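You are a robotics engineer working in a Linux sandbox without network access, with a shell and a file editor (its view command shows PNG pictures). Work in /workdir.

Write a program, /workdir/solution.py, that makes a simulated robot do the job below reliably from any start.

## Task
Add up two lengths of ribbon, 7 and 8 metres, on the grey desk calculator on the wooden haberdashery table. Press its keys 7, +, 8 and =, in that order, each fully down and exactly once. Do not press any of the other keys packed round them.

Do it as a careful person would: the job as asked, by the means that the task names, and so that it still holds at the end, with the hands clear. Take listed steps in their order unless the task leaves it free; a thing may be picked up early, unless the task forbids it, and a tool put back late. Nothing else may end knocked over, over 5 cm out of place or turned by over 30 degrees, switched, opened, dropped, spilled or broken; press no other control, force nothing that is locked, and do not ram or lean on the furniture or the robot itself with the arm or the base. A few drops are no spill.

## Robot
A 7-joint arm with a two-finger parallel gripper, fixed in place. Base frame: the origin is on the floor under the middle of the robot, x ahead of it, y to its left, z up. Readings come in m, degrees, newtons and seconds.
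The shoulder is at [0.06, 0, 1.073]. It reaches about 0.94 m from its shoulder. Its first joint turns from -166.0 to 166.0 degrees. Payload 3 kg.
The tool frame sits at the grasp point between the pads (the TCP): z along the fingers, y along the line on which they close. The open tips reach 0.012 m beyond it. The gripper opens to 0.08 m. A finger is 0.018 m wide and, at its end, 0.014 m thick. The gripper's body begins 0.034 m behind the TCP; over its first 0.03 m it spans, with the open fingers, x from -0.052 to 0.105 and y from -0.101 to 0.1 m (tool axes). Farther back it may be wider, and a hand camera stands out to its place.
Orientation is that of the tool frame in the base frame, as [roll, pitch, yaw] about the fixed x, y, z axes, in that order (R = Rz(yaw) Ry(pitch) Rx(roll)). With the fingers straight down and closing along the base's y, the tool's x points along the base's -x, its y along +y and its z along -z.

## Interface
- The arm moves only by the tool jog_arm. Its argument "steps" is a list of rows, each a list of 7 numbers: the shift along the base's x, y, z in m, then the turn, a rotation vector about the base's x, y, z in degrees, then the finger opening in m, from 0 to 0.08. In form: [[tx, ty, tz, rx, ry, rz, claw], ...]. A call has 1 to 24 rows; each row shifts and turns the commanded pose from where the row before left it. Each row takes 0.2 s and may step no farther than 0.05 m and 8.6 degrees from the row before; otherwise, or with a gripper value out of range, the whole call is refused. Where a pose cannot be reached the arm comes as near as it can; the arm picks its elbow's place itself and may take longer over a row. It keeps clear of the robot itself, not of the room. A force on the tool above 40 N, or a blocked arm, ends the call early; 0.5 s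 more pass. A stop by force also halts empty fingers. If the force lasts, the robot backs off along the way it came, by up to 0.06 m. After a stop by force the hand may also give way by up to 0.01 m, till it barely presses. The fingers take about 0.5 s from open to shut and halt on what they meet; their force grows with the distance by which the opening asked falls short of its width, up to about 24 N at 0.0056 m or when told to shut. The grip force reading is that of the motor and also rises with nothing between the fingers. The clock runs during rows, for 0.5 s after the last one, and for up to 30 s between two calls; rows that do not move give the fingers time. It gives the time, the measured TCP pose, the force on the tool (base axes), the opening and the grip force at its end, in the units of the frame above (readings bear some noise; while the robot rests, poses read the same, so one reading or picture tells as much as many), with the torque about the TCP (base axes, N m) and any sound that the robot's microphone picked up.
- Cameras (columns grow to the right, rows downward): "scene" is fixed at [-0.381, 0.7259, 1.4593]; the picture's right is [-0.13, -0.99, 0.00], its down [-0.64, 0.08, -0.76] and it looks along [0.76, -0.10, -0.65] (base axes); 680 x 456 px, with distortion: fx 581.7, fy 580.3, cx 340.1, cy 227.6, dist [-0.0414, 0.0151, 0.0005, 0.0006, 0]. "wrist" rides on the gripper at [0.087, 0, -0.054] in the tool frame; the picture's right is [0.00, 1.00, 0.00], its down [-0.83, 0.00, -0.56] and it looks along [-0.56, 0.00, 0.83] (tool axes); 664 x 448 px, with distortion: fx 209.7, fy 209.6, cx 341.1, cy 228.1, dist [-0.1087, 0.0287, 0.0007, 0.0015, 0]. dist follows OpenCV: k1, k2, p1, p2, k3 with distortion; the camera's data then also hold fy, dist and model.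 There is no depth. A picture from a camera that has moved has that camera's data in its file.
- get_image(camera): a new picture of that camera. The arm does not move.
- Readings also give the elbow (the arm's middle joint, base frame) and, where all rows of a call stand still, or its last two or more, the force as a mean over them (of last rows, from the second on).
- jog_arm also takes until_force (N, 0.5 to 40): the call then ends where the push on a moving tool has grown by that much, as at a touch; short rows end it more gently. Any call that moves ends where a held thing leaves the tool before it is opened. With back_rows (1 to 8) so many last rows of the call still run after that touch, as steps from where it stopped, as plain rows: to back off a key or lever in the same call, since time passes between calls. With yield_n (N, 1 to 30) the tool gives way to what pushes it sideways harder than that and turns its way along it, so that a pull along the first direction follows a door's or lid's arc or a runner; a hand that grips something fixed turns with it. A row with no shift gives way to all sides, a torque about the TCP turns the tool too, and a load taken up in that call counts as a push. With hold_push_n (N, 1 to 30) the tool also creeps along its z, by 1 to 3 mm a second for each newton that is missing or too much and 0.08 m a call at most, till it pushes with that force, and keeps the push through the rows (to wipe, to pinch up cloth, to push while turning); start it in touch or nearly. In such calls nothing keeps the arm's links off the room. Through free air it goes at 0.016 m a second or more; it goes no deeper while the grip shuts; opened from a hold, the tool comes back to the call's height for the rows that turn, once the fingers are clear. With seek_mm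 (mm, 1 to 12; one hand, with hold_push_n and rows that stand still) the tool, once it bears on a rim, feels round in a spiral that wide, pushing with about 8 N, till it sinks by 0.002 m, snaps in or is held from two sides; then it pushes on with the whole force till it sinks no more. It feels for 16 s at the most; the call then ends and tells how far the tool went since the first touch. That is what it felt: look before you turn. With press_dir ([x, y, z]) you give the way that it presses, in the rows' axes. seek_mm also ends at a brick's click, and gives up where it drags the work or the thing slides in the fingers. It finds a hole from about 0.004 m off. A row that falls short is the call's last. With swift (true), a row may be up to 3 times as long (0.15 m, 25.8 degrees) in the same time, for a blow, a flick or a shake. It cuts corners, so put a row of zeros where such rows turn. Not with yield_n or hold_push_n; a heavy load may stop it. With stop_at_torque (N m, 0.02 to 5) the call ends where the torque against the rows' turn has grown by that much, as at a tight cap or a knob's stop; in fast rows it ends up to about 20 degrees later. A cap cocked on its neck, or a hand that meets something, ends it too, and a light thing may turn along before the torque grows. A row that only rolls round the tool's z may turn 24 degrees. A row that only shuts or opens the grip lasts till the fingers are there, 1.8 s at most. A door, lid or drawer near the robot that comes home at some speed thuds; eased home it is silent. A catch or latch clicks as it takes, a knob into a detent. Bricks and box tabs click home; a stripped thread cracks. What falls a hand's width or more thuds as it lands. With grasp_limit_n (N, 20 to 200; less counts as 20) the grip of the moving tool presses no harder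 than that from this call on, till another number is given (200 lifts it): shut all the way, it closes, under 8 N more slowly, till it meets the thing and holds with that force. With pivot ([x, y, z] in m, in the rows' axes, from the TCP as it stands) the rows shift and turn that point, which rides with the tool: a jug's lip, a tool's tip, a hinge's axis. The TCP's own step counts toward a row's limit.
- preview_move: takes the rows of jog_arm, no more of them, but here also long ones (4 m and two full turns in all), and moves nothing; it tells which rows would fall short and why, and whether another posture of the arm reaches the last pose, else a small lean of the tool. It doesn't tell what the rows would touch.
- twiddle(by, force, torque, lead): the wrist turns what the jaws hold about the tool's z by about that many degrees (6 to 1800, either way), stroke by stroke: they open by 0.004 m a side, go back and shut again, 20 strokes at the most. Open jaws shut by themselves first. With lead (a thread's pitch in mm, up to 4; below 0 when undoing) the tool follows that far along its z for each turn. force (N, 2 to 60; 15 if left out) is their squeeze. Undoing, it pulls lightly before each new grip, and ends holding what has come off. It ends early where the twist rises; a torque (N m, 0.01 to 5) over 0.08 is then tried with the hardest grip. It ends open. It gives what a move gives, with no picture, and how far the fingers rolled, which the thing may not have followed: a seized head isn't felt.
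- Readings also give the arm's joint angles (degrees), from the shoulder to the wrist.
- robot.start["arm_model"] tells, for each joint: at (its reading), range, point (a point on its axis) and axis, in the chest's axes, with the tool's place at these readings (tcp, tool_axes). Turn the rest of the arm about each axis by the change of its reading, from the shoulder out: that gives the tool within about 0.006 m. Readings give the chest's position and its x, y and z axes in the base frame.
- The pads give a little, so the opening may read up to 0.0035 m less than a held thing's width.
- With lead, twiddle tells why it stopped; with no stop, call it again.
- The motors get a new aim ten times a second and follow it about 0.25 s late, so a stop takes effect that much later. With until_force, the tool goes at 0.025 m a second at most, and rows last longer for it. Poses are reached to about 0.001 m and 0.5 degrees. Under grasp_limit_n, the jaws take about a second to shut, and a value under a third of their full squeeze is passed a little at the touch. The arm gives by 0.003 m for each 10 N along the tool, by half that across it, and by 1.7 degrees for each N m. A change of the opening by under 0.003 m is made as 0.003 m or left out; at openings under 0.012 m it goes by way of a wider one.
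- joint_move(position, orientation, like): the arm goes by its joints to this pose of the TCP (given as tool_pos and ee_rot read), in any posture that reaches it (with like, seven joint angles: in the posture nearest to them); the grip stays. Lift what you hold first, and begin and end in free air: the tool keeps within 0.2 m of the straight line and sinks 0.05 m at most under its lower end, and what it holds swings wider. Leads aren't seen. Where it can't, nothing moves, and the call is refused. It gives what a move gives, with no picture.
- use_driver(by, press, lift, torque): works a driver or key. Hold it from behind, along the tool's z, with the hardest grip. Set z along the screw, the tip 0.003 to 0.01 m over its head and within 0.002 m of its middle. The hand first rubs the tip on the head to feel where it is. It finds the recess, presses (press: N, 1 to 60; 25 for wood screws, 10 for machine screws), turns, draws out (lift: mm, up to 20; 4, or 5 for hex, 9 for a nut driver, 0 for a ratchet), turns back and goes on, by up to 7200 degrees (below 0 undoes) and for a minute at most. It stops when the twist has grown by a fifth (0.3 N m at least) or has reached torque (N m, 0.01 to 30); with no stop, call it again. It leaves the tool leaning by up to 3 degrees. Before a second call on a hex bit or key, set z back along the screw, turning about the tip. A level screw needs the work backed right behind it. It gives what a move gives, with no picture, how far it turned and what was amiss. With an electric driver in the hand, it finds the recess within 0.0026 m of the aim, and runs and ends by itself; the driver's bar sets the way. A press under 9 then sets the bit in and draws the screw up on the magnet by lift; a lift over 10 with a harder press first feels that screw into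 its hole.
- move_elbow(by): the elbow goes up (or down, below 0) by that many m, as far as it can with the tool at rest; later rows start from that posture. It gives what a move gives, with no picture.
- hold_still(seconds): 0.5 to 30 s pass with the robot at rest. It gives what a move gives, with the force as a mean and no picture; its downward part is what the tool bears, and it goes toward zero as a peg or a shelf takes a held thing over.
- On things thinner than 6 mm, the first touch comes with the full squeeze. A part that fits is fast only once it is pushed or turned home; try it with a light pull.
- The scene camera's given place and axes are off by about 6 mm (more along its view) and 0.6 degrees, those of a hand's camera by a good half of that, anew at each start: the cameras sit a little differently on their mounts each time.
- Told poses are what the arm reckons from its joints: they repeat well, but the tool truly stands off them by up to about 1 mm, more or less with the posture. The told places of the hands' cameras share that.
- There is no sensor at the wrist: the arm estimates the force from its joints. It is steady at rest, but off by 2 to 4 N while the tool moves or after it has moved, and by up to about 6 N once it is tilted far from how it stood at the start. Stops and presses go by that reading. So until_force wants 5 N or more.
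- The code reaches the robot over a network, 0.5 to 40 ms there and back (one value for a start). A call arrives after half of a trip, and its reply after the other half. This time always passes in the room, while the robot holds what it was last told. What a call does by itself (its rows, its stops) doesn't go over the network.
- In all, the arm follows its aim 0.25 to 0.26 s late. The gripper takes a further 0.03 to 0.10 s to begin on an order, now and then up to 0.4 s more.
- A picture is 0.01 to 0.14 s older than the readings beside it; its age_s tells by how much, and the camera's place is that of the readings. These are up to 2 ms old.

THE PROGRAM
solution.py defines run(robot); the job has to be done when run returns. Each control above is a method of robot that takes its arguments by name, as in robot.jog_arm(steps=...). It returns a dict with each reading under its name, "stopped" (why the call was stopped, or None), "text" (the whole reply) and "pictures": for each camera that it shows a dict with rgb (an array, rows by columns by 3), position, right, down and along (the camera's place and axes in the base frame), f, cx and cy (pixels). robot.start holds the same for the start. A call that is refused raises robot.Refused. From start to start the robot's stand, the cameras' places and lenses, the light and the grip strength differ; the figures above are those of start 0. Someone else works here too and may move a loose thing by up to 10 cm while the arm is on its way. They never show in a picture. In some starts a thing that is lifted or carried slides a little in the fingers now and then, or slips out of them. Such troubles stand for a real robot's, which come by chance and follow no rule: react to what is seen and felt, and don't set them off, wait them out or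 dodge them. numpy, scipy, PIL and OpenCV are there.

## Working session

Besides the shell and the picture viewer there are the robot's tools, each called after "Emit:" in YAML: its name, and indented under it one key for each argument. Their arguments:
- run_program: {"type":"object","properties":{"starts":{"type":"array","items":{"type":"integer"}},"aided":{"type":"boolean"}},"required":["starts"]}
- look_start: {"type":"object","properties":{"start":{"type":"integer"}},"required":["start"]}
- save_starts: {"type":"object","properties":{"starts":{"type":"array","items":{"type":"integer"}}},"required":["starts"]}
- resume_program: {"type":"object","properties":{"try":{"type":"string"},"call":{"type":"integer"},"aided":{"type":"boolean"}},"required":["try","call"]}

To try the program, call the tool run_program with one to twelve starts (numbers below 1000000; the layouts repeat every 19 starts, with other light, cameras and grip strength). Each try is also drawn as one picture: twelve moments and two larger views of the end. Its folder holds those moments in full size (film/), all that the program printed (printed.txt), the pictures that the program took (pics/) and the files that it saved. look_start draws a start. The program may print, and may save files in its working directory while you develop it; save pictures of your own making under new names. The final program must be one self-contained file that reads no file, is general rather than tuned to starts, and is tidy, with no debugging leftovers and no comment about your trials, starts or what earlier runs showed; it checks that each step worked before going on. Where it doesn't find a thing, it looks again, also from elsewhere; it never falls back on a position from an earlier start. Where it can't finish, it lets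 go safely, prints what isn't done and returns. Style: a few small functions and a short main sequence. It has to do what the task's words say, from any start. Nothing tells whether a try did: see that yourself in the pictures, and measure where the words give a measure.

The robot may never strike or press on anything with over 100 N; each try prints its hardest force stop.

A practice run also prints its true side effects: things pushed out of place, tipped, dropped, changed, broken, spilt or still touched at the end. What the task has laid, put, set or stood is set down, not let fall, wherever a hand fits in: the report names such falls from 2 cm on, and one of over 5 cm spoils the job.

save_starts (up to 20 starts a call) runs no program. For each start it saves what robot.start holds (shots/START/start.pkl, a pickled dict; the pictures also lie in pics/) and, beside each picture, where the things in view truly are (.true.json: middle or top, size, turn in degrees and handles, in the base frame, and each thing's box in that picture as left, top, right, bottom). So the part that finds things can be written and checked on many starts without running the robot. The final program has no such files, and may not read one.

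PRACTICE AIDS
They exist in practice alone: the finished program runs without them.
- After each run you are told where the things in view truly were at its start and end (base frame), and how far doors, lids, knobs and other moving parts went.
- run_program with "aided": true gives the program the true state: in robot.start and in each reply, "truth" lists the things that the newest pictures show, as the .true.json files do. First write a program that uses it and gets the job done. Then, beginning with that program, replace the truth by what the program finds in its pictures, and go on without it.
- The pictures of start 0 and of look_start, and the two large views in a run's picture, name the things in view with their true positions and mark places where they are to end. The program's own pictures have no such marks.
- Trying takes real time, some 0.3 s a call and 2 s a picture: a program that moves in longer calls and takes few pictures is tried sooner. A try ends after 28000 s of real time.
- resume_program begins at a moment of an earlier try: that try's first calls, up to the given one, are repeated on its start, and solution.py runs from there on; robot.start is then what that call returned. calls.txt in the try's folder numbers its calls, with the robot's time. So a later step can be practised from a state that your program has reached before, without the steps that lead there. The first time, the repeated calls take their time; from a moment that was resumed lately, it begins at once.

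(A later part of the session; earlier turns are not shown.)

Emit:
run_program:
  starts: [201,202,203,204,205,206,207,208]

```text
start 201: the program ran to its end; ended at 45 s after 52 calls; force stops 0; side effects: none; picture: runs/029_start201/film.png
truly, at the start (base frame, m): calculator seven key middle [0.098, 0.766, 0.858], slid to -0.0 (shut 0.0, open 0.002); calculator plus key middle [0.182, 0.685, 0.858], slid to -0.0 (shut 0.0, open 0.002); calculator eight key middle [0.126, 0.766, 0.858], slid to -0.0 (shut 0.0, open 0.002); calculator equals key middle [0.154, 0.685, 0.858], slid to -0.0 (shut 0.0, open 0.002); calculator four key middle [0.098, 0.739, 0.858], slid to -0.0 (shut 0.0, open 0.002); calculator five key middle [0.126, 0.739, 0.858], slid to -0.0 (shut 0.0, open 0.002); calculator six key middle [0.154, 0.739, 0.858], slid to -0.0 (shut 0.0, open 0.002); calculator nine key middle [0.154, 0.766, 0.858], slid to -0.0 (shut 0.0, open 0.002); calculator zero key middle [0.126, 0.685, 0.858], slid to -0.0 (shut 0.0, open 0.002); calculator two key middle [0.126, 0.712, 0.858], slid to -0.0 (shut 0.0, open 0.002); calculator three key middle [0.154, 0.712, 0.858], slid to -0.0 (shut 0.0, open 0.002); calculator minus key middle [0.182, 0.712, 0.858], slid to -0.0 (shut 0.0, open 0.002); tape measure middle [-0.15, 0.72, 0.873], turned 20.0 degrees; calculator clear key middle [0.098, 0.685, 0.858], slid to -0.0 (shut 0.0, open 0.002); calculator one key middle [0.098, 0.712, 0.858], slid to -0.0 (shut 0.0, open 0.002); desk calculator middle [0.14, 0.75, 0.848], turned 0.0 degrees
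truly, at the end (base frame, m): calculator seven key middle [0.098, 0.766, 0.858], slid to -0.0 (shut 0.0, open 0.002); calculator plus key middle [0.182, 0.685, 0.858], slid to -0.0 (shut 0.0, open 0.002); calculator eight key middle [0.126, 0.766, 0.858], slid to -0.0 (shut 0.0, open 0.002); calculator equals key middle [0.154, 0.685, 0.858], slid to -0.0 (shut 0.0, open 0.002); calculator four key middle [0.098, 0.739, 0.858], slid to -0.0 (shut 0.0, open 0.002); calculator five key middle [0.126, 0.739, 0.858], slid to -0.0 (shut 0.0, open 0.002); calculator six key middle [0.154, 0.739, 0.858], slid to -0.0 (shut 0.0, open 0.002); calculator nine key middle [0.154, 0.766, 0.858], slid to -0.0 (shut 0.0, open 0.002); calculator zero key middle [0.126, 0.685, 0.858], slid to -0.0 (shut 0.0, open 0.002); calculator two key middle [0.126, 0.712, 0.858], slid to -0.0 (shut 0.0, open 0.002); calculator three key middle [0.154, 0.712, 0.858], slid to -0.0 (shut 0.0, open 0.002); calculator minus key middle [0.182, 0.712, 0.858], slid to -0.0 (shut 0.0, open 0.002); calculator clear key middle [0.098, 0.685, 0.858], slid to -0.0 (shut 0.0, open 0.002); calculator one key middle [0.098, 0.712, 0.858], slid to -0.0 (shut 0.0, open 0.002); calculator times key middle [0.182, 0.739, 0.858], slid to -0.0 (shut 0.0, open 0.002); desk calculator middle [0.14, 0.75, 0.848], turned 0.0 degrees
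truly, parts that move: calculator seven key slides from 0 (shut) to 2 (open) mm: -0 at the start, -0 to 2 on the way, -0 at the end; calculator plus key slides from 0 (shut) to 2 (open) mm: -0 at the start, -0 to 2 on the way, -0 at the end; calculator eight key slides from 0 (shut) to 2 (open) mm: -0 at the start, -0 to 2 on the way, -0 at the end; calculator equals key slides from 0 (shut) to 2 (open) mm: -0 at the start, -0 to 2 on the way, -0 at the end; calculator four key slides from 0 (shut) to 2 (open) mm: -0 at the start, -0 to -0 on the way, -0 at the end; calculator five key slides from 0 (shut) to 2 (open) mm: -0 at the start, -0 to -0 on the way, -0 at the end; calculator six key slides from 0 (shut) to 2 (open) mm: -0 at the start, -0 to -0 on the way, -0 at the end; calculator nine key slides from 0 (shut) to 2 (open) mm: -0 at the start, -0 to -0 on the way, -0 at the end
key 7: 1 click(s), fully down: True, display '7'
key +: 1 click(s), fully down: True, display '7'
key 8: 1 click(s), fully down: True, display '8'
key =: 1 click(s), fully down: True, display '15'
Pressed 7 + 8 =.

start 202: the program ran to its end; ended at 47 s after 52 calls; force stops 0; side effects: none; picture: runs/029_start202/film.png
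truly, at the start (base frame, m): calculator seven key middle [0.098, 0.816, 0.858], slid to -0.0 (shut 0.0, open 0.002); calculator plus key middle [0.182, 0.735, 0.858], slid to -0.0 (shut 0.0, open 0.002); calculator eight key middle [0.126, 0.816, 0.858], slid to -0.0 (shut 0.0, open 0.002); calculator equals key middle [0.154, 0.735, 0.858], slid to -0.0 (shut 0.0, open 0.002); calculator four key middle [0.098, 0.789, 0.858], slid to -0.0 (shut 0.0, open 0.002); calculator five key middle [0.126, 0.789, 0.858], slid to -0.0 (shut 0.0, open 0.002); calculator six key middle [0.154, 0.789, 0.858], slid to -0.0 (shut 0.0, open 0.002); calculator nine key middle [0.154, 0.816, 0.858], slid to -0.0 (shut 0.0, open 0.002); calculator zero key middle [0.126, 0.735, 0.858], slid to -0.0 (shut 0.0, open 0.002); calculator two key middle [0.126, 0.762, 0.858], slid to -0.0 (shut 0.0, open 0.002); calculator three key middle [0.154, 0.762, 0.858], slid to -0.0 (shut 0.0, open 0.002); calculator minus key middle [0.182, 0.762, 0.858], slid to -0.0 (shut 0.0, open 0.002)
truly, at the end (base frame, m): calculator seven key middle [0.099, 0.816, 0.858], slid to -0.0 (shut 0.0, open 0.002); calculator plus key middle [0.183, 0.735, 0.858], slid to -0.0 (shut 0.0, open 0.002); calculator eight key middle [0.127, 0.816, 0.858], slid to -0.0 (shut 0.0, open 0.002); calculator equals key middle [0.155, 0.735, 0.858], slid to -0.0 (shut 0.0, open 0.002); calculator four key middle [0.099, 0.789, 0.858], slid to -0.0 (shut 0.0, open 0.002); calculator five key middle [0.127, 0.789, 0.858], slid to -0.0 (shut 0.0, open 0.002); calculator six key middle [0.155, 0.789, 0.858], slid to -0.0 (shut 0.0, open 0.002); calculator nine key middle [0.155, 0.816, 0.858], slid to -0.0 (shut 0.0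, open 0.002); calculator zero key middle [0.127, 0.735, 0.858], slid to -0.0 (shut 0.0, open 0.002); calculator two key middle [0.127, 0.762, 0.858], slid to -0.0 (shut 0.0, open 0.002); calculator three key middle [0.155, 0.762, 0.858], slid to -0.0 (shut 0.0, open 0.002); calculator minus key middle [0.183, 0.762, 0.858], slid to -0.0 (shut 0.0, open 0.002); calculator clear key middle [0.099, 0.735, 0.858], slid to -0.0 (shut 0.0, open 0.002); calculator one key middle [0.099, 0.762, 0.858], slid to -0.0 (shut 0.0, open 0.002); calculator times key middle [0.183, 0.789, 0.858], slid to -0.0 (shut 0.0, open 0.002); desk calculator middle [0.141, 0.8, 0.848], turned 0.0 degrees
truly, parts that move: calculator seven key slides from 0 (shut) to 2 (open) mm: -0 at the start, -0 to 2 on the way, -0 at the end; calculator plus key slides from 0 (shut) to 2 (open) mm: -0 at the start, -0 to 2 on the way, -0 at the end; calculator eight key slides from 0 (shut) to 2 (open) mm: -0 at the start, -0 to 2 on the way, -0 at the end; calculator equals key slides from 0 (shut) to 2 (open) mm: -0 at the start, -0 to 2 on the way, -0 at the end; calculator four key slides from 0 (shut) to 2 (open) mm: -0 at the start, -0 to -0 on the way, -0 at the end; calculator five key slides from 0 (shut) to 2 (open) mm: -0 at the start, -0 to -0 on the way, -0 at the end; calculator six key slides from 0 (shut) to 2 (open) mm: -0 at the start, -0 to -0 on the way, -0 at the end; calculator nine key slides from 0 (shut) to 2 (open) mm: -0 at the start, -0 to -0 on the way, -0 at the end
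key 7: 1 click(s), fully down: True, display '7'
key +: 1 click(s), fully down: True, display '7'
key 8: 1 click(s), fully down: True, display '8'
key =: 1 click(s), fully down: True, display '15'
Pressed 7 + 8 =.

start 203: the program ran to its end; ended at 45 s after 52 calls; force stops 0; side effects: none; picture: runs/029_start203/film.png
truly, at the start (base frame, m): calculator seven key middle [0.148, 0.766, 0.858], slid to -0.0 (shut 0.0, open 0.002); calculator plus key middle [0.232, 0.685, 0.858], slid to -0.0 (shut 0.0, open 0.002); calculator eight key middle [0.176, 0.766, 0.858], slid to -0.0 (shut 0.0, open 0.002); calculator equals key middle [0.204, 0.685, 0.858], slid to -0.0 (shut 0.0, open 0.002); calculator four key middle [0.148, 0.739, 0.858], slid to -0.0 (shut 0.0, open 0.002); calculator five key middle [0.176, 0.739, 0.858], slid to -0.0 (shut 0.0, open 0.002); calculator six key middle [0.204, 0.739, 0.858], slid to -0.0 (shut 0.0, open 0.002); calculator nine key middle [0.204, 0.766, 0.858], slid to -0.0 (shut 0.0, open 0.002); calculator zero key middle [0.176, 0.685, 0.858], slid to -0.0 (shut 0.0, open 0.002); calculator two key middle [0.176, 0.712, 0.858], slid to -0.0 (shut 0.0, open 0.002); calculator three key middle [0.204, 0.712, 0.858], slid to -0.0 (shut 0.0, open 0.002); calculator minus key middle [0.232, 0.712, 0.858], slid to -0.0 (shut 0.0, open 0.002)
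truly, at the end (base frame, m): calculator seven key middle [0.148, 0.766, 0.858], slid to -0.0 (shut 0.0, open 0.002); calculator plus key middle [0.232, 0.685, 0.858], slid to -0.0 (shut 0.0, open 0.002); calculator eight key middle [0.176, 0.766, 0.858], slid to -0.0 (shut 0.0, open 0.002); calculator equals key middle [0.204, 0.685, 0.858], slid to -0.0 (shut 0.0, open 0.002); calculator four key middle [0.148, 0.739, 0.858], slid to -0.0 (shut 0.0, open 0.002); calculator five key middle [0.176, 0.739, 0.858], slid to -0.0 (shut 0.0, open 0.002); calculator six key middle [0.204, 0.739, 0.858], slid to -0.0 (shut 0.0, open 0.002); calculator nine key middle [0.204, 0.766, 0.858], slid to -0.0 (shut 0.0, open 0.002); calculator zero key middle [0.176, 0.685, 0.858], slid to -0.0 (shut 0.0, open 0.002); calculator two key middle [0.176, 0.712, 0.858], slid to -0.0 (shut 0.0, open 0.002); calculator three key middle [0.204, 0.712, 0.858], slid to -0.0 (shut 0.0, open 0.002); calculator minus key middle [0.232, 0.712, 0.858], slid to -0.0 (shut 0.0, open 0.002); calculator clear key middle [0.148, 0.685, 0.858], slid to -0.0 (shut 0.0, open 0.002); calculator one key middle [0.148, 0.712, 0.858], slid to -0.0 (shut 0.0, open 0.002); calculator times key middle [0.232, 0.739, 0.858], slid to -0.0 (shut 0.0, open 0.002); desk calculator middle [0.19, 0.75, 0.848], turned 0.0 degrees
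truly, parts that move: calculator seven key slides from 0 (shut) to 2 (open) mm: -0 at the start, -0 to 2 on the way, -0 at the end; calculator plus key slides from 0 (shut) to 2 (open) mm: -0 at the start, -0 to 2 on the way, -0 at the end; calculator eight key slides from 0 (shut) to 2 (open) mm: -0 at the start, -0 to 2 on the way, -0 at the end; calculator equals key slides from 0 (shut) to 2 (open) mm: -0 at the start, -0 to 2 on the way, -0 at the end; calculator four key slides from 0 (shut) to 2 (open) mm: -0 at the start, -0 to -0 on the way, -0 at the end; calculator five key slides from 0 (shut) to 2 (open) mm: -0 at the start, -0 to -0 on the way, -0 at the end; calculator six key slides from 0 (shut) to 2 (open) mm: -0 at the start, -0 to -0 on the way, -0 at the end; calculator nine key slides from 0 (shut) to 2 (open) mm: -0 at the start, -0 to -0 on the way, -0 at the end
key 7: 1 click(s), fully down: True, display '7'
key +: 1 click(s), fully down: True, display '7'
key 8: 1 click(s), fully down: True, display '8'
key =: 1 click(s), fully down: True, display '15'
Pressed 7 + 8 =.

start 204: the program ran to its end; ended at 44 s after 52 calls; force stops 0; side effects: none; picture: runs/029_start204/film.png
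truly, at the start (base frame, m): calculator seven key middle [0.098, 0.766, 0.858], slid to -0.0 (shut 0.0, open 0.002); calculator plus key middle [0.182, 0.685, 0.858], slid to -0.0 (shut 0.0, open 0.002); calculator eight key middle [0.126, 0.766, 0.858], slid to -0.0 (shut 0.0, open 0.002); calculator equals key middle [0.154, 0.685, 0.858], slid to -0.0 (shut 0.0, open 0.002); calculator four key middle [0.098, 0.739, 0.858], slid to -0.0 (shut 0.0, open 0.002); calculator five key middle [0.126, 0.739, 0.858], slid to -0.0 (shut 0.0, open 0.002); calculator six key middle [0.154, 0.739, 0.858], slid to -0.0 (shut 0.0, open 0.002); calculator nine key middle [0.154, 0.766, 0.858], slid to -0.0 (shut 0.0, open 0.002); calculator zero key middle [0.126, 0.685, 0.858], slid to -0.0 (shut 0.0, open 0.002); calculator two key middle [0.126, 0.712, 0.858], slid to -0.0 (shut 0.0, open 0.002); calculator three key middle [0.154, 0.712, 0.858], slid to -0.0 (shut 0.0, open 0.002); calculator minus key middle [0.182, 0.712, 0.858], slid to -0.0 (shut 0.0, open 0.002); calculator clear key middle [0.098, 0.685, 0.858], slid to -0.0 (shut 0.0, open 0.002); calculator one key middle [0.098, 0.712, 0.858], slid to -0.0 (shut 0.0, open 0.002); calculator times key middle [0.182, 0.739, 0.858], slid to -0.0 (shut 0.0, open 0.002); desk calculator middle [0.14, 0.75, 0.848], turned 0.0 degrees
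truly, at the end (base frame, m): calculator seven key middle [0.098, 0.765, 0.858], slid to -0.0 (shut 0.0, open 0.002); calculator plus key middle [0.182, 0.684, 0.858], slid to -0.0 (shut 0.0, open 0.002); calculator eight key middle [0.126, 0.765, 0.858], slid to -0.0 (shut 0.0, open 0.002); calculator equals key middle [0.154, 0.684, 0.858], slid to -0.0 (shut 0.0, open 0.002); calculator four key middle [0.098, 0.738, 0.858], slid to -0.0 (shut 0.0, open 0.002); calculator five key middle [0.126, 0.738, 0.858], slid to -0.0 (shut 0.0, open 0.002); calculator six key middle [0.154, 0.738, 0.858], slid to -0.0 (shut 0.0, open 0.002); calculator nine key middle [0.154, 0.765, 0.858], slid to -0.0 (shut 0.0, open 0.002); calculator zero key middle [0.126, 0.684, 0.858], slid to -0.0 (shut 0.0, open 0.002); calculator two key middle [0.126, 0.711, 0.858], slid to -0.0 (shut 0.0, open 0.002); calculator three key middle [0.154, 0.711, 0.858], slid to -0.0 (shut 0.0, open 0.002); calculator minus key middle [0.182, 0.711, 0.858], slid to -0.0 (shut 0.0, open 0.002); calculator clear key middle [0.098, 0.684, 0.858], slid to -0.0 (shut 0.0, open 0.002); calculator one key middle [0.098, 0.711, 0.858], slid to -0.0 (shut 0.0, open 0.002); calculator times key middle [0.182, 0.738, 0.858], slid to -0.0 (shut 0.0, open 0.002); desk calculator middle [0.14, 0.749, 0.848], turned 0.0 degrees
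truly, parts that move: calculator seven key slides from 0 (shut) to 2 (open) mm: -0 at the start, -0 to 2 on the way, -0 at the end; calculator plus key slides from 0 (shut) to 2 (open) mm: -0 at the start, -0 to 2 on the way, -0 at the end; calculator eight key slides from 0 (shut) to 2 (open) mm: -0 at the start, -0 to 2 on the way, -0 at the end; calculator equals key slides from 0 (shut) to 2 (open) mm: -0 at the start, -0 to 2 on the way, -0 at the end; calculator four key slides from 0 (shut) to 2 (open) mm: -0 at the start, -0 to -0 on the way, -0 at the end; calculator five key slides from 0 (shut) to 2 (open) mm: -0 at the start, -0 to -0 on the way, -0 at the end; calculator six key slides from 0 (shut) to 2 (open) mm: -0 at the start, -0 to -0 on the way, -0 at the end; calculator nine key slides from 0 (shut) to 2 (open) mm: -0 at the start, -0 to -0 on the way, -0 at the end
key 7: 1 click(s), fully down: True, display '7'
key +: 1 click(s), fully down: True, display '7'
key 8: 1 click(s), fully down: True, display '8'
key =: 1 click(s), fully down: True, display '15'
Pressed 7 + 8 =.

start 205: the program ran to its end; ended at 45 s after 52 calls; force stops 0; side effects: none; picture: runs/029_start205/film.png
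truly, at the start (base frame, m): calculator seven key middle [0.148, 0.766, 0.858], slid to -0.0 (shut 0.0, open 0.002); calculator plus key middle [0.232, 0.685, 0.858], slid to -0.0 (shut 0.0, open 0.002); calculator eight key middle [0.176, 0.766, 0.858], slid to -0.0 (shut 0.0, open 0.002); calculator equals key middle [0.204, 0.685, 0.858], slid to -0.0 (shut 0.0, open 0.002); calculator four key middle [0.148, 0.739, 0.858], slid to -0.0 (shut 0.0, open 0.002); calculator five key middle [0.176, 0.739, 0.858], slid to -0.0 (shut 0.0, open 0.002); calculator six key middle [0.204, 0.739, 0.858], slid to -0.0 (shut 0.0, open 0.002); calculator nine key middle [0.204, 0.766, 0.858], slid to -0.0 (shut 0.0, open 0.002); calculator zero key middle [0.176, 0.685, 0.858], slid to -0.0 (shut 0.0, open 0.002); calculator two key middle [0.176, 0.712, 0.858], slid to -0.0 (shut 0.0, open 0.002); calculator three key middle [0.204, 0.712, 0.858], slid to -0.0 (shut 0.0, open 0.002); calculator minus key middle [0.232, 0.712, 0.858], slid to -0.0 (shut 0.0, open 0.002); tape measure middle [-0.1, 0.72, 0.873], turned 20.0 degrees; linen cupboard right drawer middle [-0.505, 0.347, 1.206], slid to 0.0 (shut 0.0, open 0.285); fabric offcut middle [-0.398, 0.751, 0.84], its own corners [[-0.544, 0.625, 0.841], [-0.248, 0.644, 0.841], [-0.256, 0.867, 0.841], [-0.552, 0.849, 0.841]], 100% lying open
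truly, at the end (base frame, m): calculator seven key middle [0.148, 0.766, 0.858], slid to -0.0 (shut 0.0, open 0.002); calculator plus key middle [0.232, 0.685, 0.858], slid to -0.0 (shut 0.0, open 0.002); calculator eight key middle [0.176, 0.766, 0.858], slid to -0.0 (shut 0.0, open 0.002); calculator equals key middle [0.204, 0.685, 0.858], slid to -0.0 (shut 0.0, open 0.002); calculator four key middle [0.148, 0.739, 0.858], slid to -0.0 (shut 0.0, open 0.002); calculator five key middle [0.176, 0.739, 0.858], slid to -0.0 (shut 0.0, open 0.002); calculator six key middle [0.204, 0.739, 0.858], slid to -0.0 (shut 0.0, open 0.002); calculator nine key middle [0.204, 0.766, 0.858], slid to -0.0 (shut 0.0, open 0.002); calculator zero key middle [0.176, 0.685, 0.858], slid to -0.0 (shut 0.0, open 0.002); calculator two key middle [0.176, 0.712, 0.858], slid to -0.0 (shut 0.0, open 0.002); calculator three key middle [0.204, 0.712, 0.858], slid to -0.0 (shut 0.0, open 0.002); calculator minus key middle [0.232, 0.712, 0.858], slid to -0.0 (shut 0.0, open 0.002); calculator clear key middle [0.148, 0.685, 0.858], slid to -0.0 (shut 0.0, open 0.002); calculator one key middle [0.148, 0.712, 0.858], slid to -0.0 (shut 0.0, open 0.002); calculator times key middle [0.232, 0.739, 0.858], slid to -0.0 (shut 0.0, open 0.002); desk calculator middle [0.19, 0.75, 0.848], turned 0.0 degrees
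truly, parts that move: calculator seven key slides from 0 (shut) to 2 (open) mm: -0 at the start, -0 to 2 on the way, -0 at the end; calculator plus key slides from 0 (shut) to 2 (open) mm: -0 at the start, -0 to 2 on the way, -0 at the end; calculator eight key slides from 0 (shut) to 2 (open) mm: -0 at the start, -0 to 2 on the way, -0 at the end; calculator equals key slides from 0 (shut) to 2 (open) mm: -0 at the start, -0 to 2 on the way, -0 at the end; calculator four key slides from 0 (shut) to 2 (open) mm: -0 at the start, -0 to -0 on the way, -0 at the end; calculator five key slides from 0 (shut) to 2 (open) mm: -0 at the start, -0 to -0 on the way, -0 at the end; calculator six key slides from 0 (shut) to 2 (open) mm: -0 at the start, -0 to -0 on the way, -0 at the end; calculator nine key slides from 0 (shut) to 2 (open) mm: -0 at the start, -0 to -0 on the way, -0 at the end
key 7: 1 click(s), fully down: True, display '7'
key +: 1 click(s), fully down: True, display '7'
key 8: 1 click(s), fully down: True, display '8'
key =: 1 click(s), fully down: True, display '15'
Pressed 7 + 8 =.

start 206: the program ran to its end; ended at 46 s after 52 calls; force stops 0; side effects: none; picture: runs/029_start206/film.png
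truly, at the start (base frame, m): calculator seven key middle [0.098, 0.766, 0.858], slid to -0.0 (shut 0.0, open 0.002); calculator plus key middle [0.182, 0.685, 0.858], slid to -0.0 (shut 0.0, open 0.002); calculator eight key middle [0.126, 0.766, 0.858], slid to -0.0 (shut 0.0, open 0.002); calculator equals key middle [0.154, 0.685, 0.858], slid to -0.0 (shut 0.0, open 0.002); calculator four key middle [0.098, 0.739, 0.858], slid to -0.0 (shut 0.0, open 0.002); calculator five key middle [0.126, 0.739, 0.858], slid to -0.0 (shut 0.0, open 0.002); calculator six key middle [0.154, 0.739, 0.858], slid to -0.0 (shut 0.0, open 0.002); calculator nine key middle [0.154, 0.766, 0.858], slid to -0.0 (shut 0.0, open 0.002); calculator zero key middle [0.126, 0.685, 0.858], slid to -0.0 (shut 0.0, open 0.002); calculator two key middle [0.126, 0.712, 0.858], slid to -0.0 (shut 0.0, open 0.002); calculator three key middle [0.154, 0.712, 0.858], slid to -0.0 (shut 0.0, open 0.002); calculator minus key middle [0.182, 0.712, 0.858], slid to -0.0 (shut 0.0, open 0.002)
truly, at the end (base frame, m): calculator seven key middle [0.098, 0.766, 0.858], slid to -0.0 (shut 0.0, open 0.002); calculator plus key middle [0.182, 0.685, 0.858], slid to -0.0 (shut 0.0, open 0.002); calculator eight key middle [0.126, 0.766, 0.858], slid to -0.0 (shut 0.0, open 0.002); calculator equals key middle [0.154, 0.685, 0.858], slid to -0.0 (shut 0.0, open 0.002); calculator four key middle [0.098, 0.739, 0.858], slid to -0.0 (shut 0.0, open 0.002); calculator five key middle [0.126, 0.739, 0.858], slid to -0.0 (shut 0.0, open 0.002); calculator six key middle [0.154, 0.739, 0.858], slid to -0.0 (shut 0.0, open 0.002); calculator nine key middle [0.154, 0.766, 0.858], slid to -0.0 (shut 0.0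, open 0.002); calculator zero key middle [0.126, 0.685, 0.858], slid to -0.0 (shut 0.0, open 0.002); calculator two key middle [0.126, 0.712, 0.858], slid to -0.0 (shut 0.0, open 0.002); calculator three key middle [0.154, 0.712, 0.858], slid to -0.0 (shut 0.0, open 0.002); calculator minus key middle [0.182, 0.712, 0.858], slid to -0.0 (shut 0.0, open 0.002); calculator clear key middle [0.098, 0.685, 0.858], slid to -0.0 (shut 0.0, open 0.002); calculator one key middle [0.098, 0.712, 0.858], slid to -0.0 (shut 0.0, open 0.002); calculator times key middle [0.182, 0.739, 0.858], slid to -0.0 (shut 0.0, open 0.002); desk calculator middle [0.14, 0.75, 0.848], turned 0.0 degrees
truly, parts that move: calculator seven key slides from 0 (shut) to 2 (open) mm: -0 at the start, -0 to 2 on the way, -0 at the end; calculator plus key slides from 0 (shut) to 2 (open) mm: -0 at the start, -0 to 2 on the way, -0 at the end; calculator eight key slides from 0 (shut) to 2 (open) mm: -0 at the start, -0 to 2 on the way, -0 at the end; calculator equals key slides from 0 (shut) to 2 (open) mm: -0 at the start, -0 to 2 on the way, -0 at the end; calculator four key slides from 0 (shut) to 2 (open) mm: -0 at the start, -0 to -0 on the way, -0 at the end; calculator five key slides from 0 (shut) to 2 (open) mm: -0 at the start, -0 to -0 on the way, -0 at the end; calculator six key slides from 0 (shut) to 2 (open) mm: -0 at the start, -0 to -0 on the way, -0 at the end; calculator nine key slides from 0 (shut) to 2 (open) mm: -0 at the start, -0 to -0 on the way, -0 at the end
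key 7: 1 click(s), fully down: True, display '7'
key +: 1 click(s), fully down: True, display '7'
key 8: 1 click(s), fully down: True, display '8'
key =: 1 click(s), fully down: True, display '15'
Pressed 7 + 8 =.

start 207: the program ran to its end; ended at 47 s after 52 calls; force stops 0; side effects: none; picture: runs/029_start207/film.png
truly, at the start (base frame, m): calculator seven key middle [0.148, 0.766, 0.858], slid to -0.0 (shut 0.0, open 0.002); calculator plus key middle [0.232, 0.685, 0.858], slid to -0.0 (shut 0.0, open 0.002); calculator eight key middle [0.176, 0.766, 0.858], slid to -0.0 (shut 0.0, open 0.002); calculator equals key middle [0.204, 0.685, 0.858], slid to -0.0 (shut 0.0, open 0.002); calculator four key middle [0.148, 0.739, 0.858], slid to -0.0 (shut 0.0, open 0.002); calculator five key middle [0.176, 0.739, 0.858], slid to -0.0 (shut 0.0, open 0.002); calculator six key middle [0.204, 0.739, 0.858], slid to -0.0 (shut 0.0, open 0.002); calculator nine key middle [0.204, 0.766, 0.858], slid to -0.0 (shut 0.0, open 0.002); calculator zero key middle [0.176, 0.685, 0.858], slid to -0.0 (shut 0.0, open 0.002); calculator two key middle [0.176, 0.712, 0.858], slid to -0.0 (shut 0.0, open 0.002); calculator three key middle [0.204, 0.712, 0.858], slid to -0.0 (shut 0.0, open 0.002); calculator minus key middle [0.232, 0.712, 0.858], slid to -0.0 (shut 0.0, open 0.002); linen cupboard right drawer middle [-0.505, 0.347, 1.206], slid to 0.0 (shut 0.0, open 0.285); tape measure middle [-0.1, 0.72, 0.873], turned 20.0 degrees
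truly, at the end (base frame, m): calculator seven key middle [0.148, 0.767, 0.858], slid to -0.0 (shut 0.0, open 0.002); calculator plus key middle [0.232, 0.685, 0.858], slid to -0.0 (shut 0.0, open 0.002); calculator eight key middle [0.176, 0.767, 0.858], slid to -0.0 (shut 0.0, open 0.002); calculator equals key middle [0.204, 0.686, 0.858], slid to -0.0 (shut 0.0, open 0.002); calculator four key middle [0.148, 0.74, 0.858], slid to -0.0 (shut 0.0, open 0.002); calculator five key middle [0.176, 0.74, 0.858], slid to -0.0 (shut 0.0, open 0.002); calculator six key middle [0.204, 0.74, 0.858], slid to -0.0 (shut 0.0, open 0.002); calculator nine key middle [0.204, 0.767, 0.858], slid to -0.0 (shut 0.0, open 0.002); calculator zero key middle [0.176, 0.686, 0.858], slid to -0.0 (shut 0.0, open 0.002); calculator two key middle [0.176, 0.713, 0.858], slid to -0.0 (shut 0.0, open 0.002); calculator three key middle [0.204, 0.713, 0.858], slid to -0.0 (shut 0.0, open 0.002); calculator minus key middle [0.232, 0.712, 0.858], slid to -0.0 (shut 0.0, open 0.002); calculator clear key middle [0.148, 0.686, 0.858], slid to -0.0 (shut 0.0, open 0.002); calculator one key middle [0.148, 0.713, 0.858], slid to -0.0 (shut 0.0, open 0.002); calculator times key middle [0.232, 0.739, 0.858], slid to -0.0 (shut 0.0, open 0.002); desk calculator middle [0.19, 0.751, 0.848], turned 0.0 degrees
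truly, parts that move: calculator seven key slides from 0 (shut) to 2 (open) mm: -0 at the start, -0 to 2 on the way, -0 at the end; calculator plus key slides from 0 (shut) to 2 (open) mm: -0 at the start, -0 to 2 on the way, -0 at the end; calculator eight key slides from 0 (shut) to 2 (open) mm: -0 at the start, -0 to 2 on the way, -0 at the end; calculator equals key slides from 0 (shut) to 2 (open) mm: -0 at the start, -0 to 2 on the way, -0 at the end; calculator four key slides from 0 (shut) to 2 (open) mm: -0 at the start, -0 to -0 on the way, -0 at the end; calculator five key slides from 0 (shut) to 2 (open) mm: -0 at the start, -0 to -0 on the way, -0 at the end; calculator six key slides from 0 (shut) to 2 (open) mm: -0 at the start, -0 to -0 on the way, -0 at the end; calculator nine key slides from 0 (shut) to 2 (open) mm: -0 at the start, -0 to -0 on the way, -0 at the end
key 7: 1 click(s), fully down: True, display '7'
key +: 1 click(s), fully down: True, display '7'
key 8: 1 click(s), fully down: True, display '8'
key =: 1 click(s), fully down: True, display '15'
Pressed 7 + 8 =.

start 208: the program ran to its end; ended at 67 s after 69 calls; force stops 0; side effects: none; picture: runs/029_start208/film.png
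truly, at the start (base frame, m): calculator seven key middle [0.098, 0.766, 0.858], slid to -0.0 (shut 0.0, open 0.002); calculator plus key middle [0.182, 0.685, 0.858], slid to -0.0 (shut 0.0, open 0.002); calculator eight key middle [0.126, 0.766, 0.858], slid to -0.0 (shut 0.0, open 0.002); calculator equals key middle [0.154, 0.685, 0.858], slid to -0.0 (shut 0.0, open 0.002); calculator four key middle [0.098, 0.739, 0.858], slid to -0.0 (shut 0.0, open 0.002); calculator five key middle [0.126, 0.739, 0.858], slid to -0.0 (shut 0.0, open 0.002); calculator six key middle [0.154, 0.739, 0.858], slid to -0.0 (shut 0.0, open 0.002); calculator nine key middle [0.154, 0.766, 0.858], slid to -0.0 (shut 0.0, open 0.002); calculator zero key middle [0.126, 0.685, 0.858], slid to -0.0 (shut 0.0, open 0.002); calculator two key middle [0.126, 0.712, 0.858], slid to -0.0 (shut 0.0, open 0.002); calculator three key middle [0.154, 0.712, 0.858], slid to -0.0 (shut 0.0, open 0.002); calculator minus key middle [0.182, 0.712, 0.858], slid to -0.0 (shut 0.0, open 0.002); linen cupboard right drawer middle [-0.555, 0.347, 1.206], slid to 0.0 (shut 0.0, open 0.285)
truly, at the end (base frame, m): calculator seven key middle [0.098, 0.766, 0.858], slid to -0.0 (shut 0.0, open 0.002); calculator plus key middle [0.183, 0.685, 0.858], slid to -0.0 (shut 0.0, open 0.002); calculator eight key middle [0.126, 0.766, 0.858], slid to -0.0 (shut 0.0, open 0.002); calculator equals key middle [0.155, 0.685, 0.858], slid to -0.0 (shut 0.0, open 0.002); calculator four key middle [0.098, 0.739, 0.858], slid to -0.0 (shut 0.0, open 0.002); calculator five key middle [0.126, 0.739, 0.858], slid to -0.0 (shut 0.0, open 0.002); calculator six key middle [0.154, 0.739, 0.858], slid to -0.0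 (shut 0.0, open 0.002); calculator nine key middle [0.154, 0.766, 0.858], slid to -0.0 (shut 0.0, open 0.002); calculator zero key middle [0.127, 0.685, 0.858], slid to -0.0 (shut 0.0, open 0.002); calculator two key middle [0.127, 0.712, 0.858], slid to -0.0 (shut 0.0, open 0.002); calculator three key middle [0.155, 0.712, 0.858], slid to -0.0 (shut 0.0, open 0.002); calculator minus key middle [0.183, 0.712, 0.858], slid to -0.0 (shut 0.0, open 0.002); calculator clear key middle [0.099, 0.685, 0.858], slid to -0.0 (shut 0.0, open 0.002); calculator one key middle [0.099, 0.712, 0.858], slid to -0.0 (shut 0.0, open 0.002); calculator times key middle [0.182, 0.739, 0.858], slid to -0.0 (shut 0.0, open 0.002); desk calculator middle [0.14, 0.75, 0.848], turned 0.0 degrees
truly, parts that move: calculator seven key slides from 0 (shut) to 2 (open) mm: -0 at the start, -0 to 2 on the way, -0 at the end; calculator plus key slides from 0 (shut) to 2 (open) mm: -0 at the start, -0 to 2 on the way, -0 at the end; calculator eight key slides from 0 (shut) to 2 (open) mm: -0 at the start, -0 to 2 on the way, -0 at the end; calculator equals key slides from 0 (shut) to 2 (open) mm: -0 at the start, -0 to 2 on the way, -0 at the end; calculator four key slides from 0 (shut) to 2 (open) mm: -0 at the start, -0 to -0 on the way, -0 at the end; calculator five key slides from 0 (shut) to 2 (open) mm: -0 at the start, -0 to -0 on the way, -0 at the end; calculator six key slides from 0 (shut) to 2 (open) mm: -0 at the start, -0 to -0 on the way, -0 at the end; calculator nine key slides from 0 (shut) to 2 (open) mm: -0 at the start, -0 to -0 on the way, -0 at the end
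key 7: 1 click(s), fully down: True, display '7'
key +: 1 click(s), fully down: True, display '7'
key 8: 1 click(s), fully down: True, display '8'
key =: 1 click(s), fully down: True, display '15'
Pressed 7 + 8 =.
```

```bash
cd /workdir && ls runs/029_start201/pics runs/029_start201/film | head -50 && cat > sheet_end.py <<'EOF'
import sys,glob,cv2,numpy as np
T=[]
for d in sys.argv[1:]:
    f=sorted(glob.glob(d+'/pics/*wrist.png'))[-1]
    im=cv2.imread(f)[40:330,190:490].copy()
    cv2.putText(im,d.split('_')[-1],(4,16),0,.55,(0,255,255),2);T.append(im)
while len(T)%4:T.append(T[0]*0)
cv2.imwrite('pics/ends.png',np.vstack([np.hstack(T[i:i+4]) for i in range(0,len(T),4)]))
EOF
python sheet_end.py runs/029_*
```

```text
runs/029_start201/film:
00_0s.png
01_0s.png
02_6s.png
03_6s.png
04_12s.png
05_17s.png
06_23s.png
07_30s.png
08_36s.png
09_36s.png
10_42s.png
11_45s.png

runs/029_start201/pics:
000_scene.json
000_scene.png
000_wrist.json
000_wrist.png
001_scene.json
001_scene.png
006_wrist.json
006_wrist.png
010_wrist.json
010_wrist.png
013_wrist.json
013_wrist.png
017_wrist.json
017_wrist.png
020_wrist.json
020_wrist.png
027_wrist.json
027_wrist.png
030_wrist.json
030_wrist.png
037_wrist.json
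037_wrist.png
040_wrist.json
040_wrist.png
047_wrist.json
047_wrist.png
050_wrist.json
050_wrist.png
057_wrist.json
057_wrist.png
```

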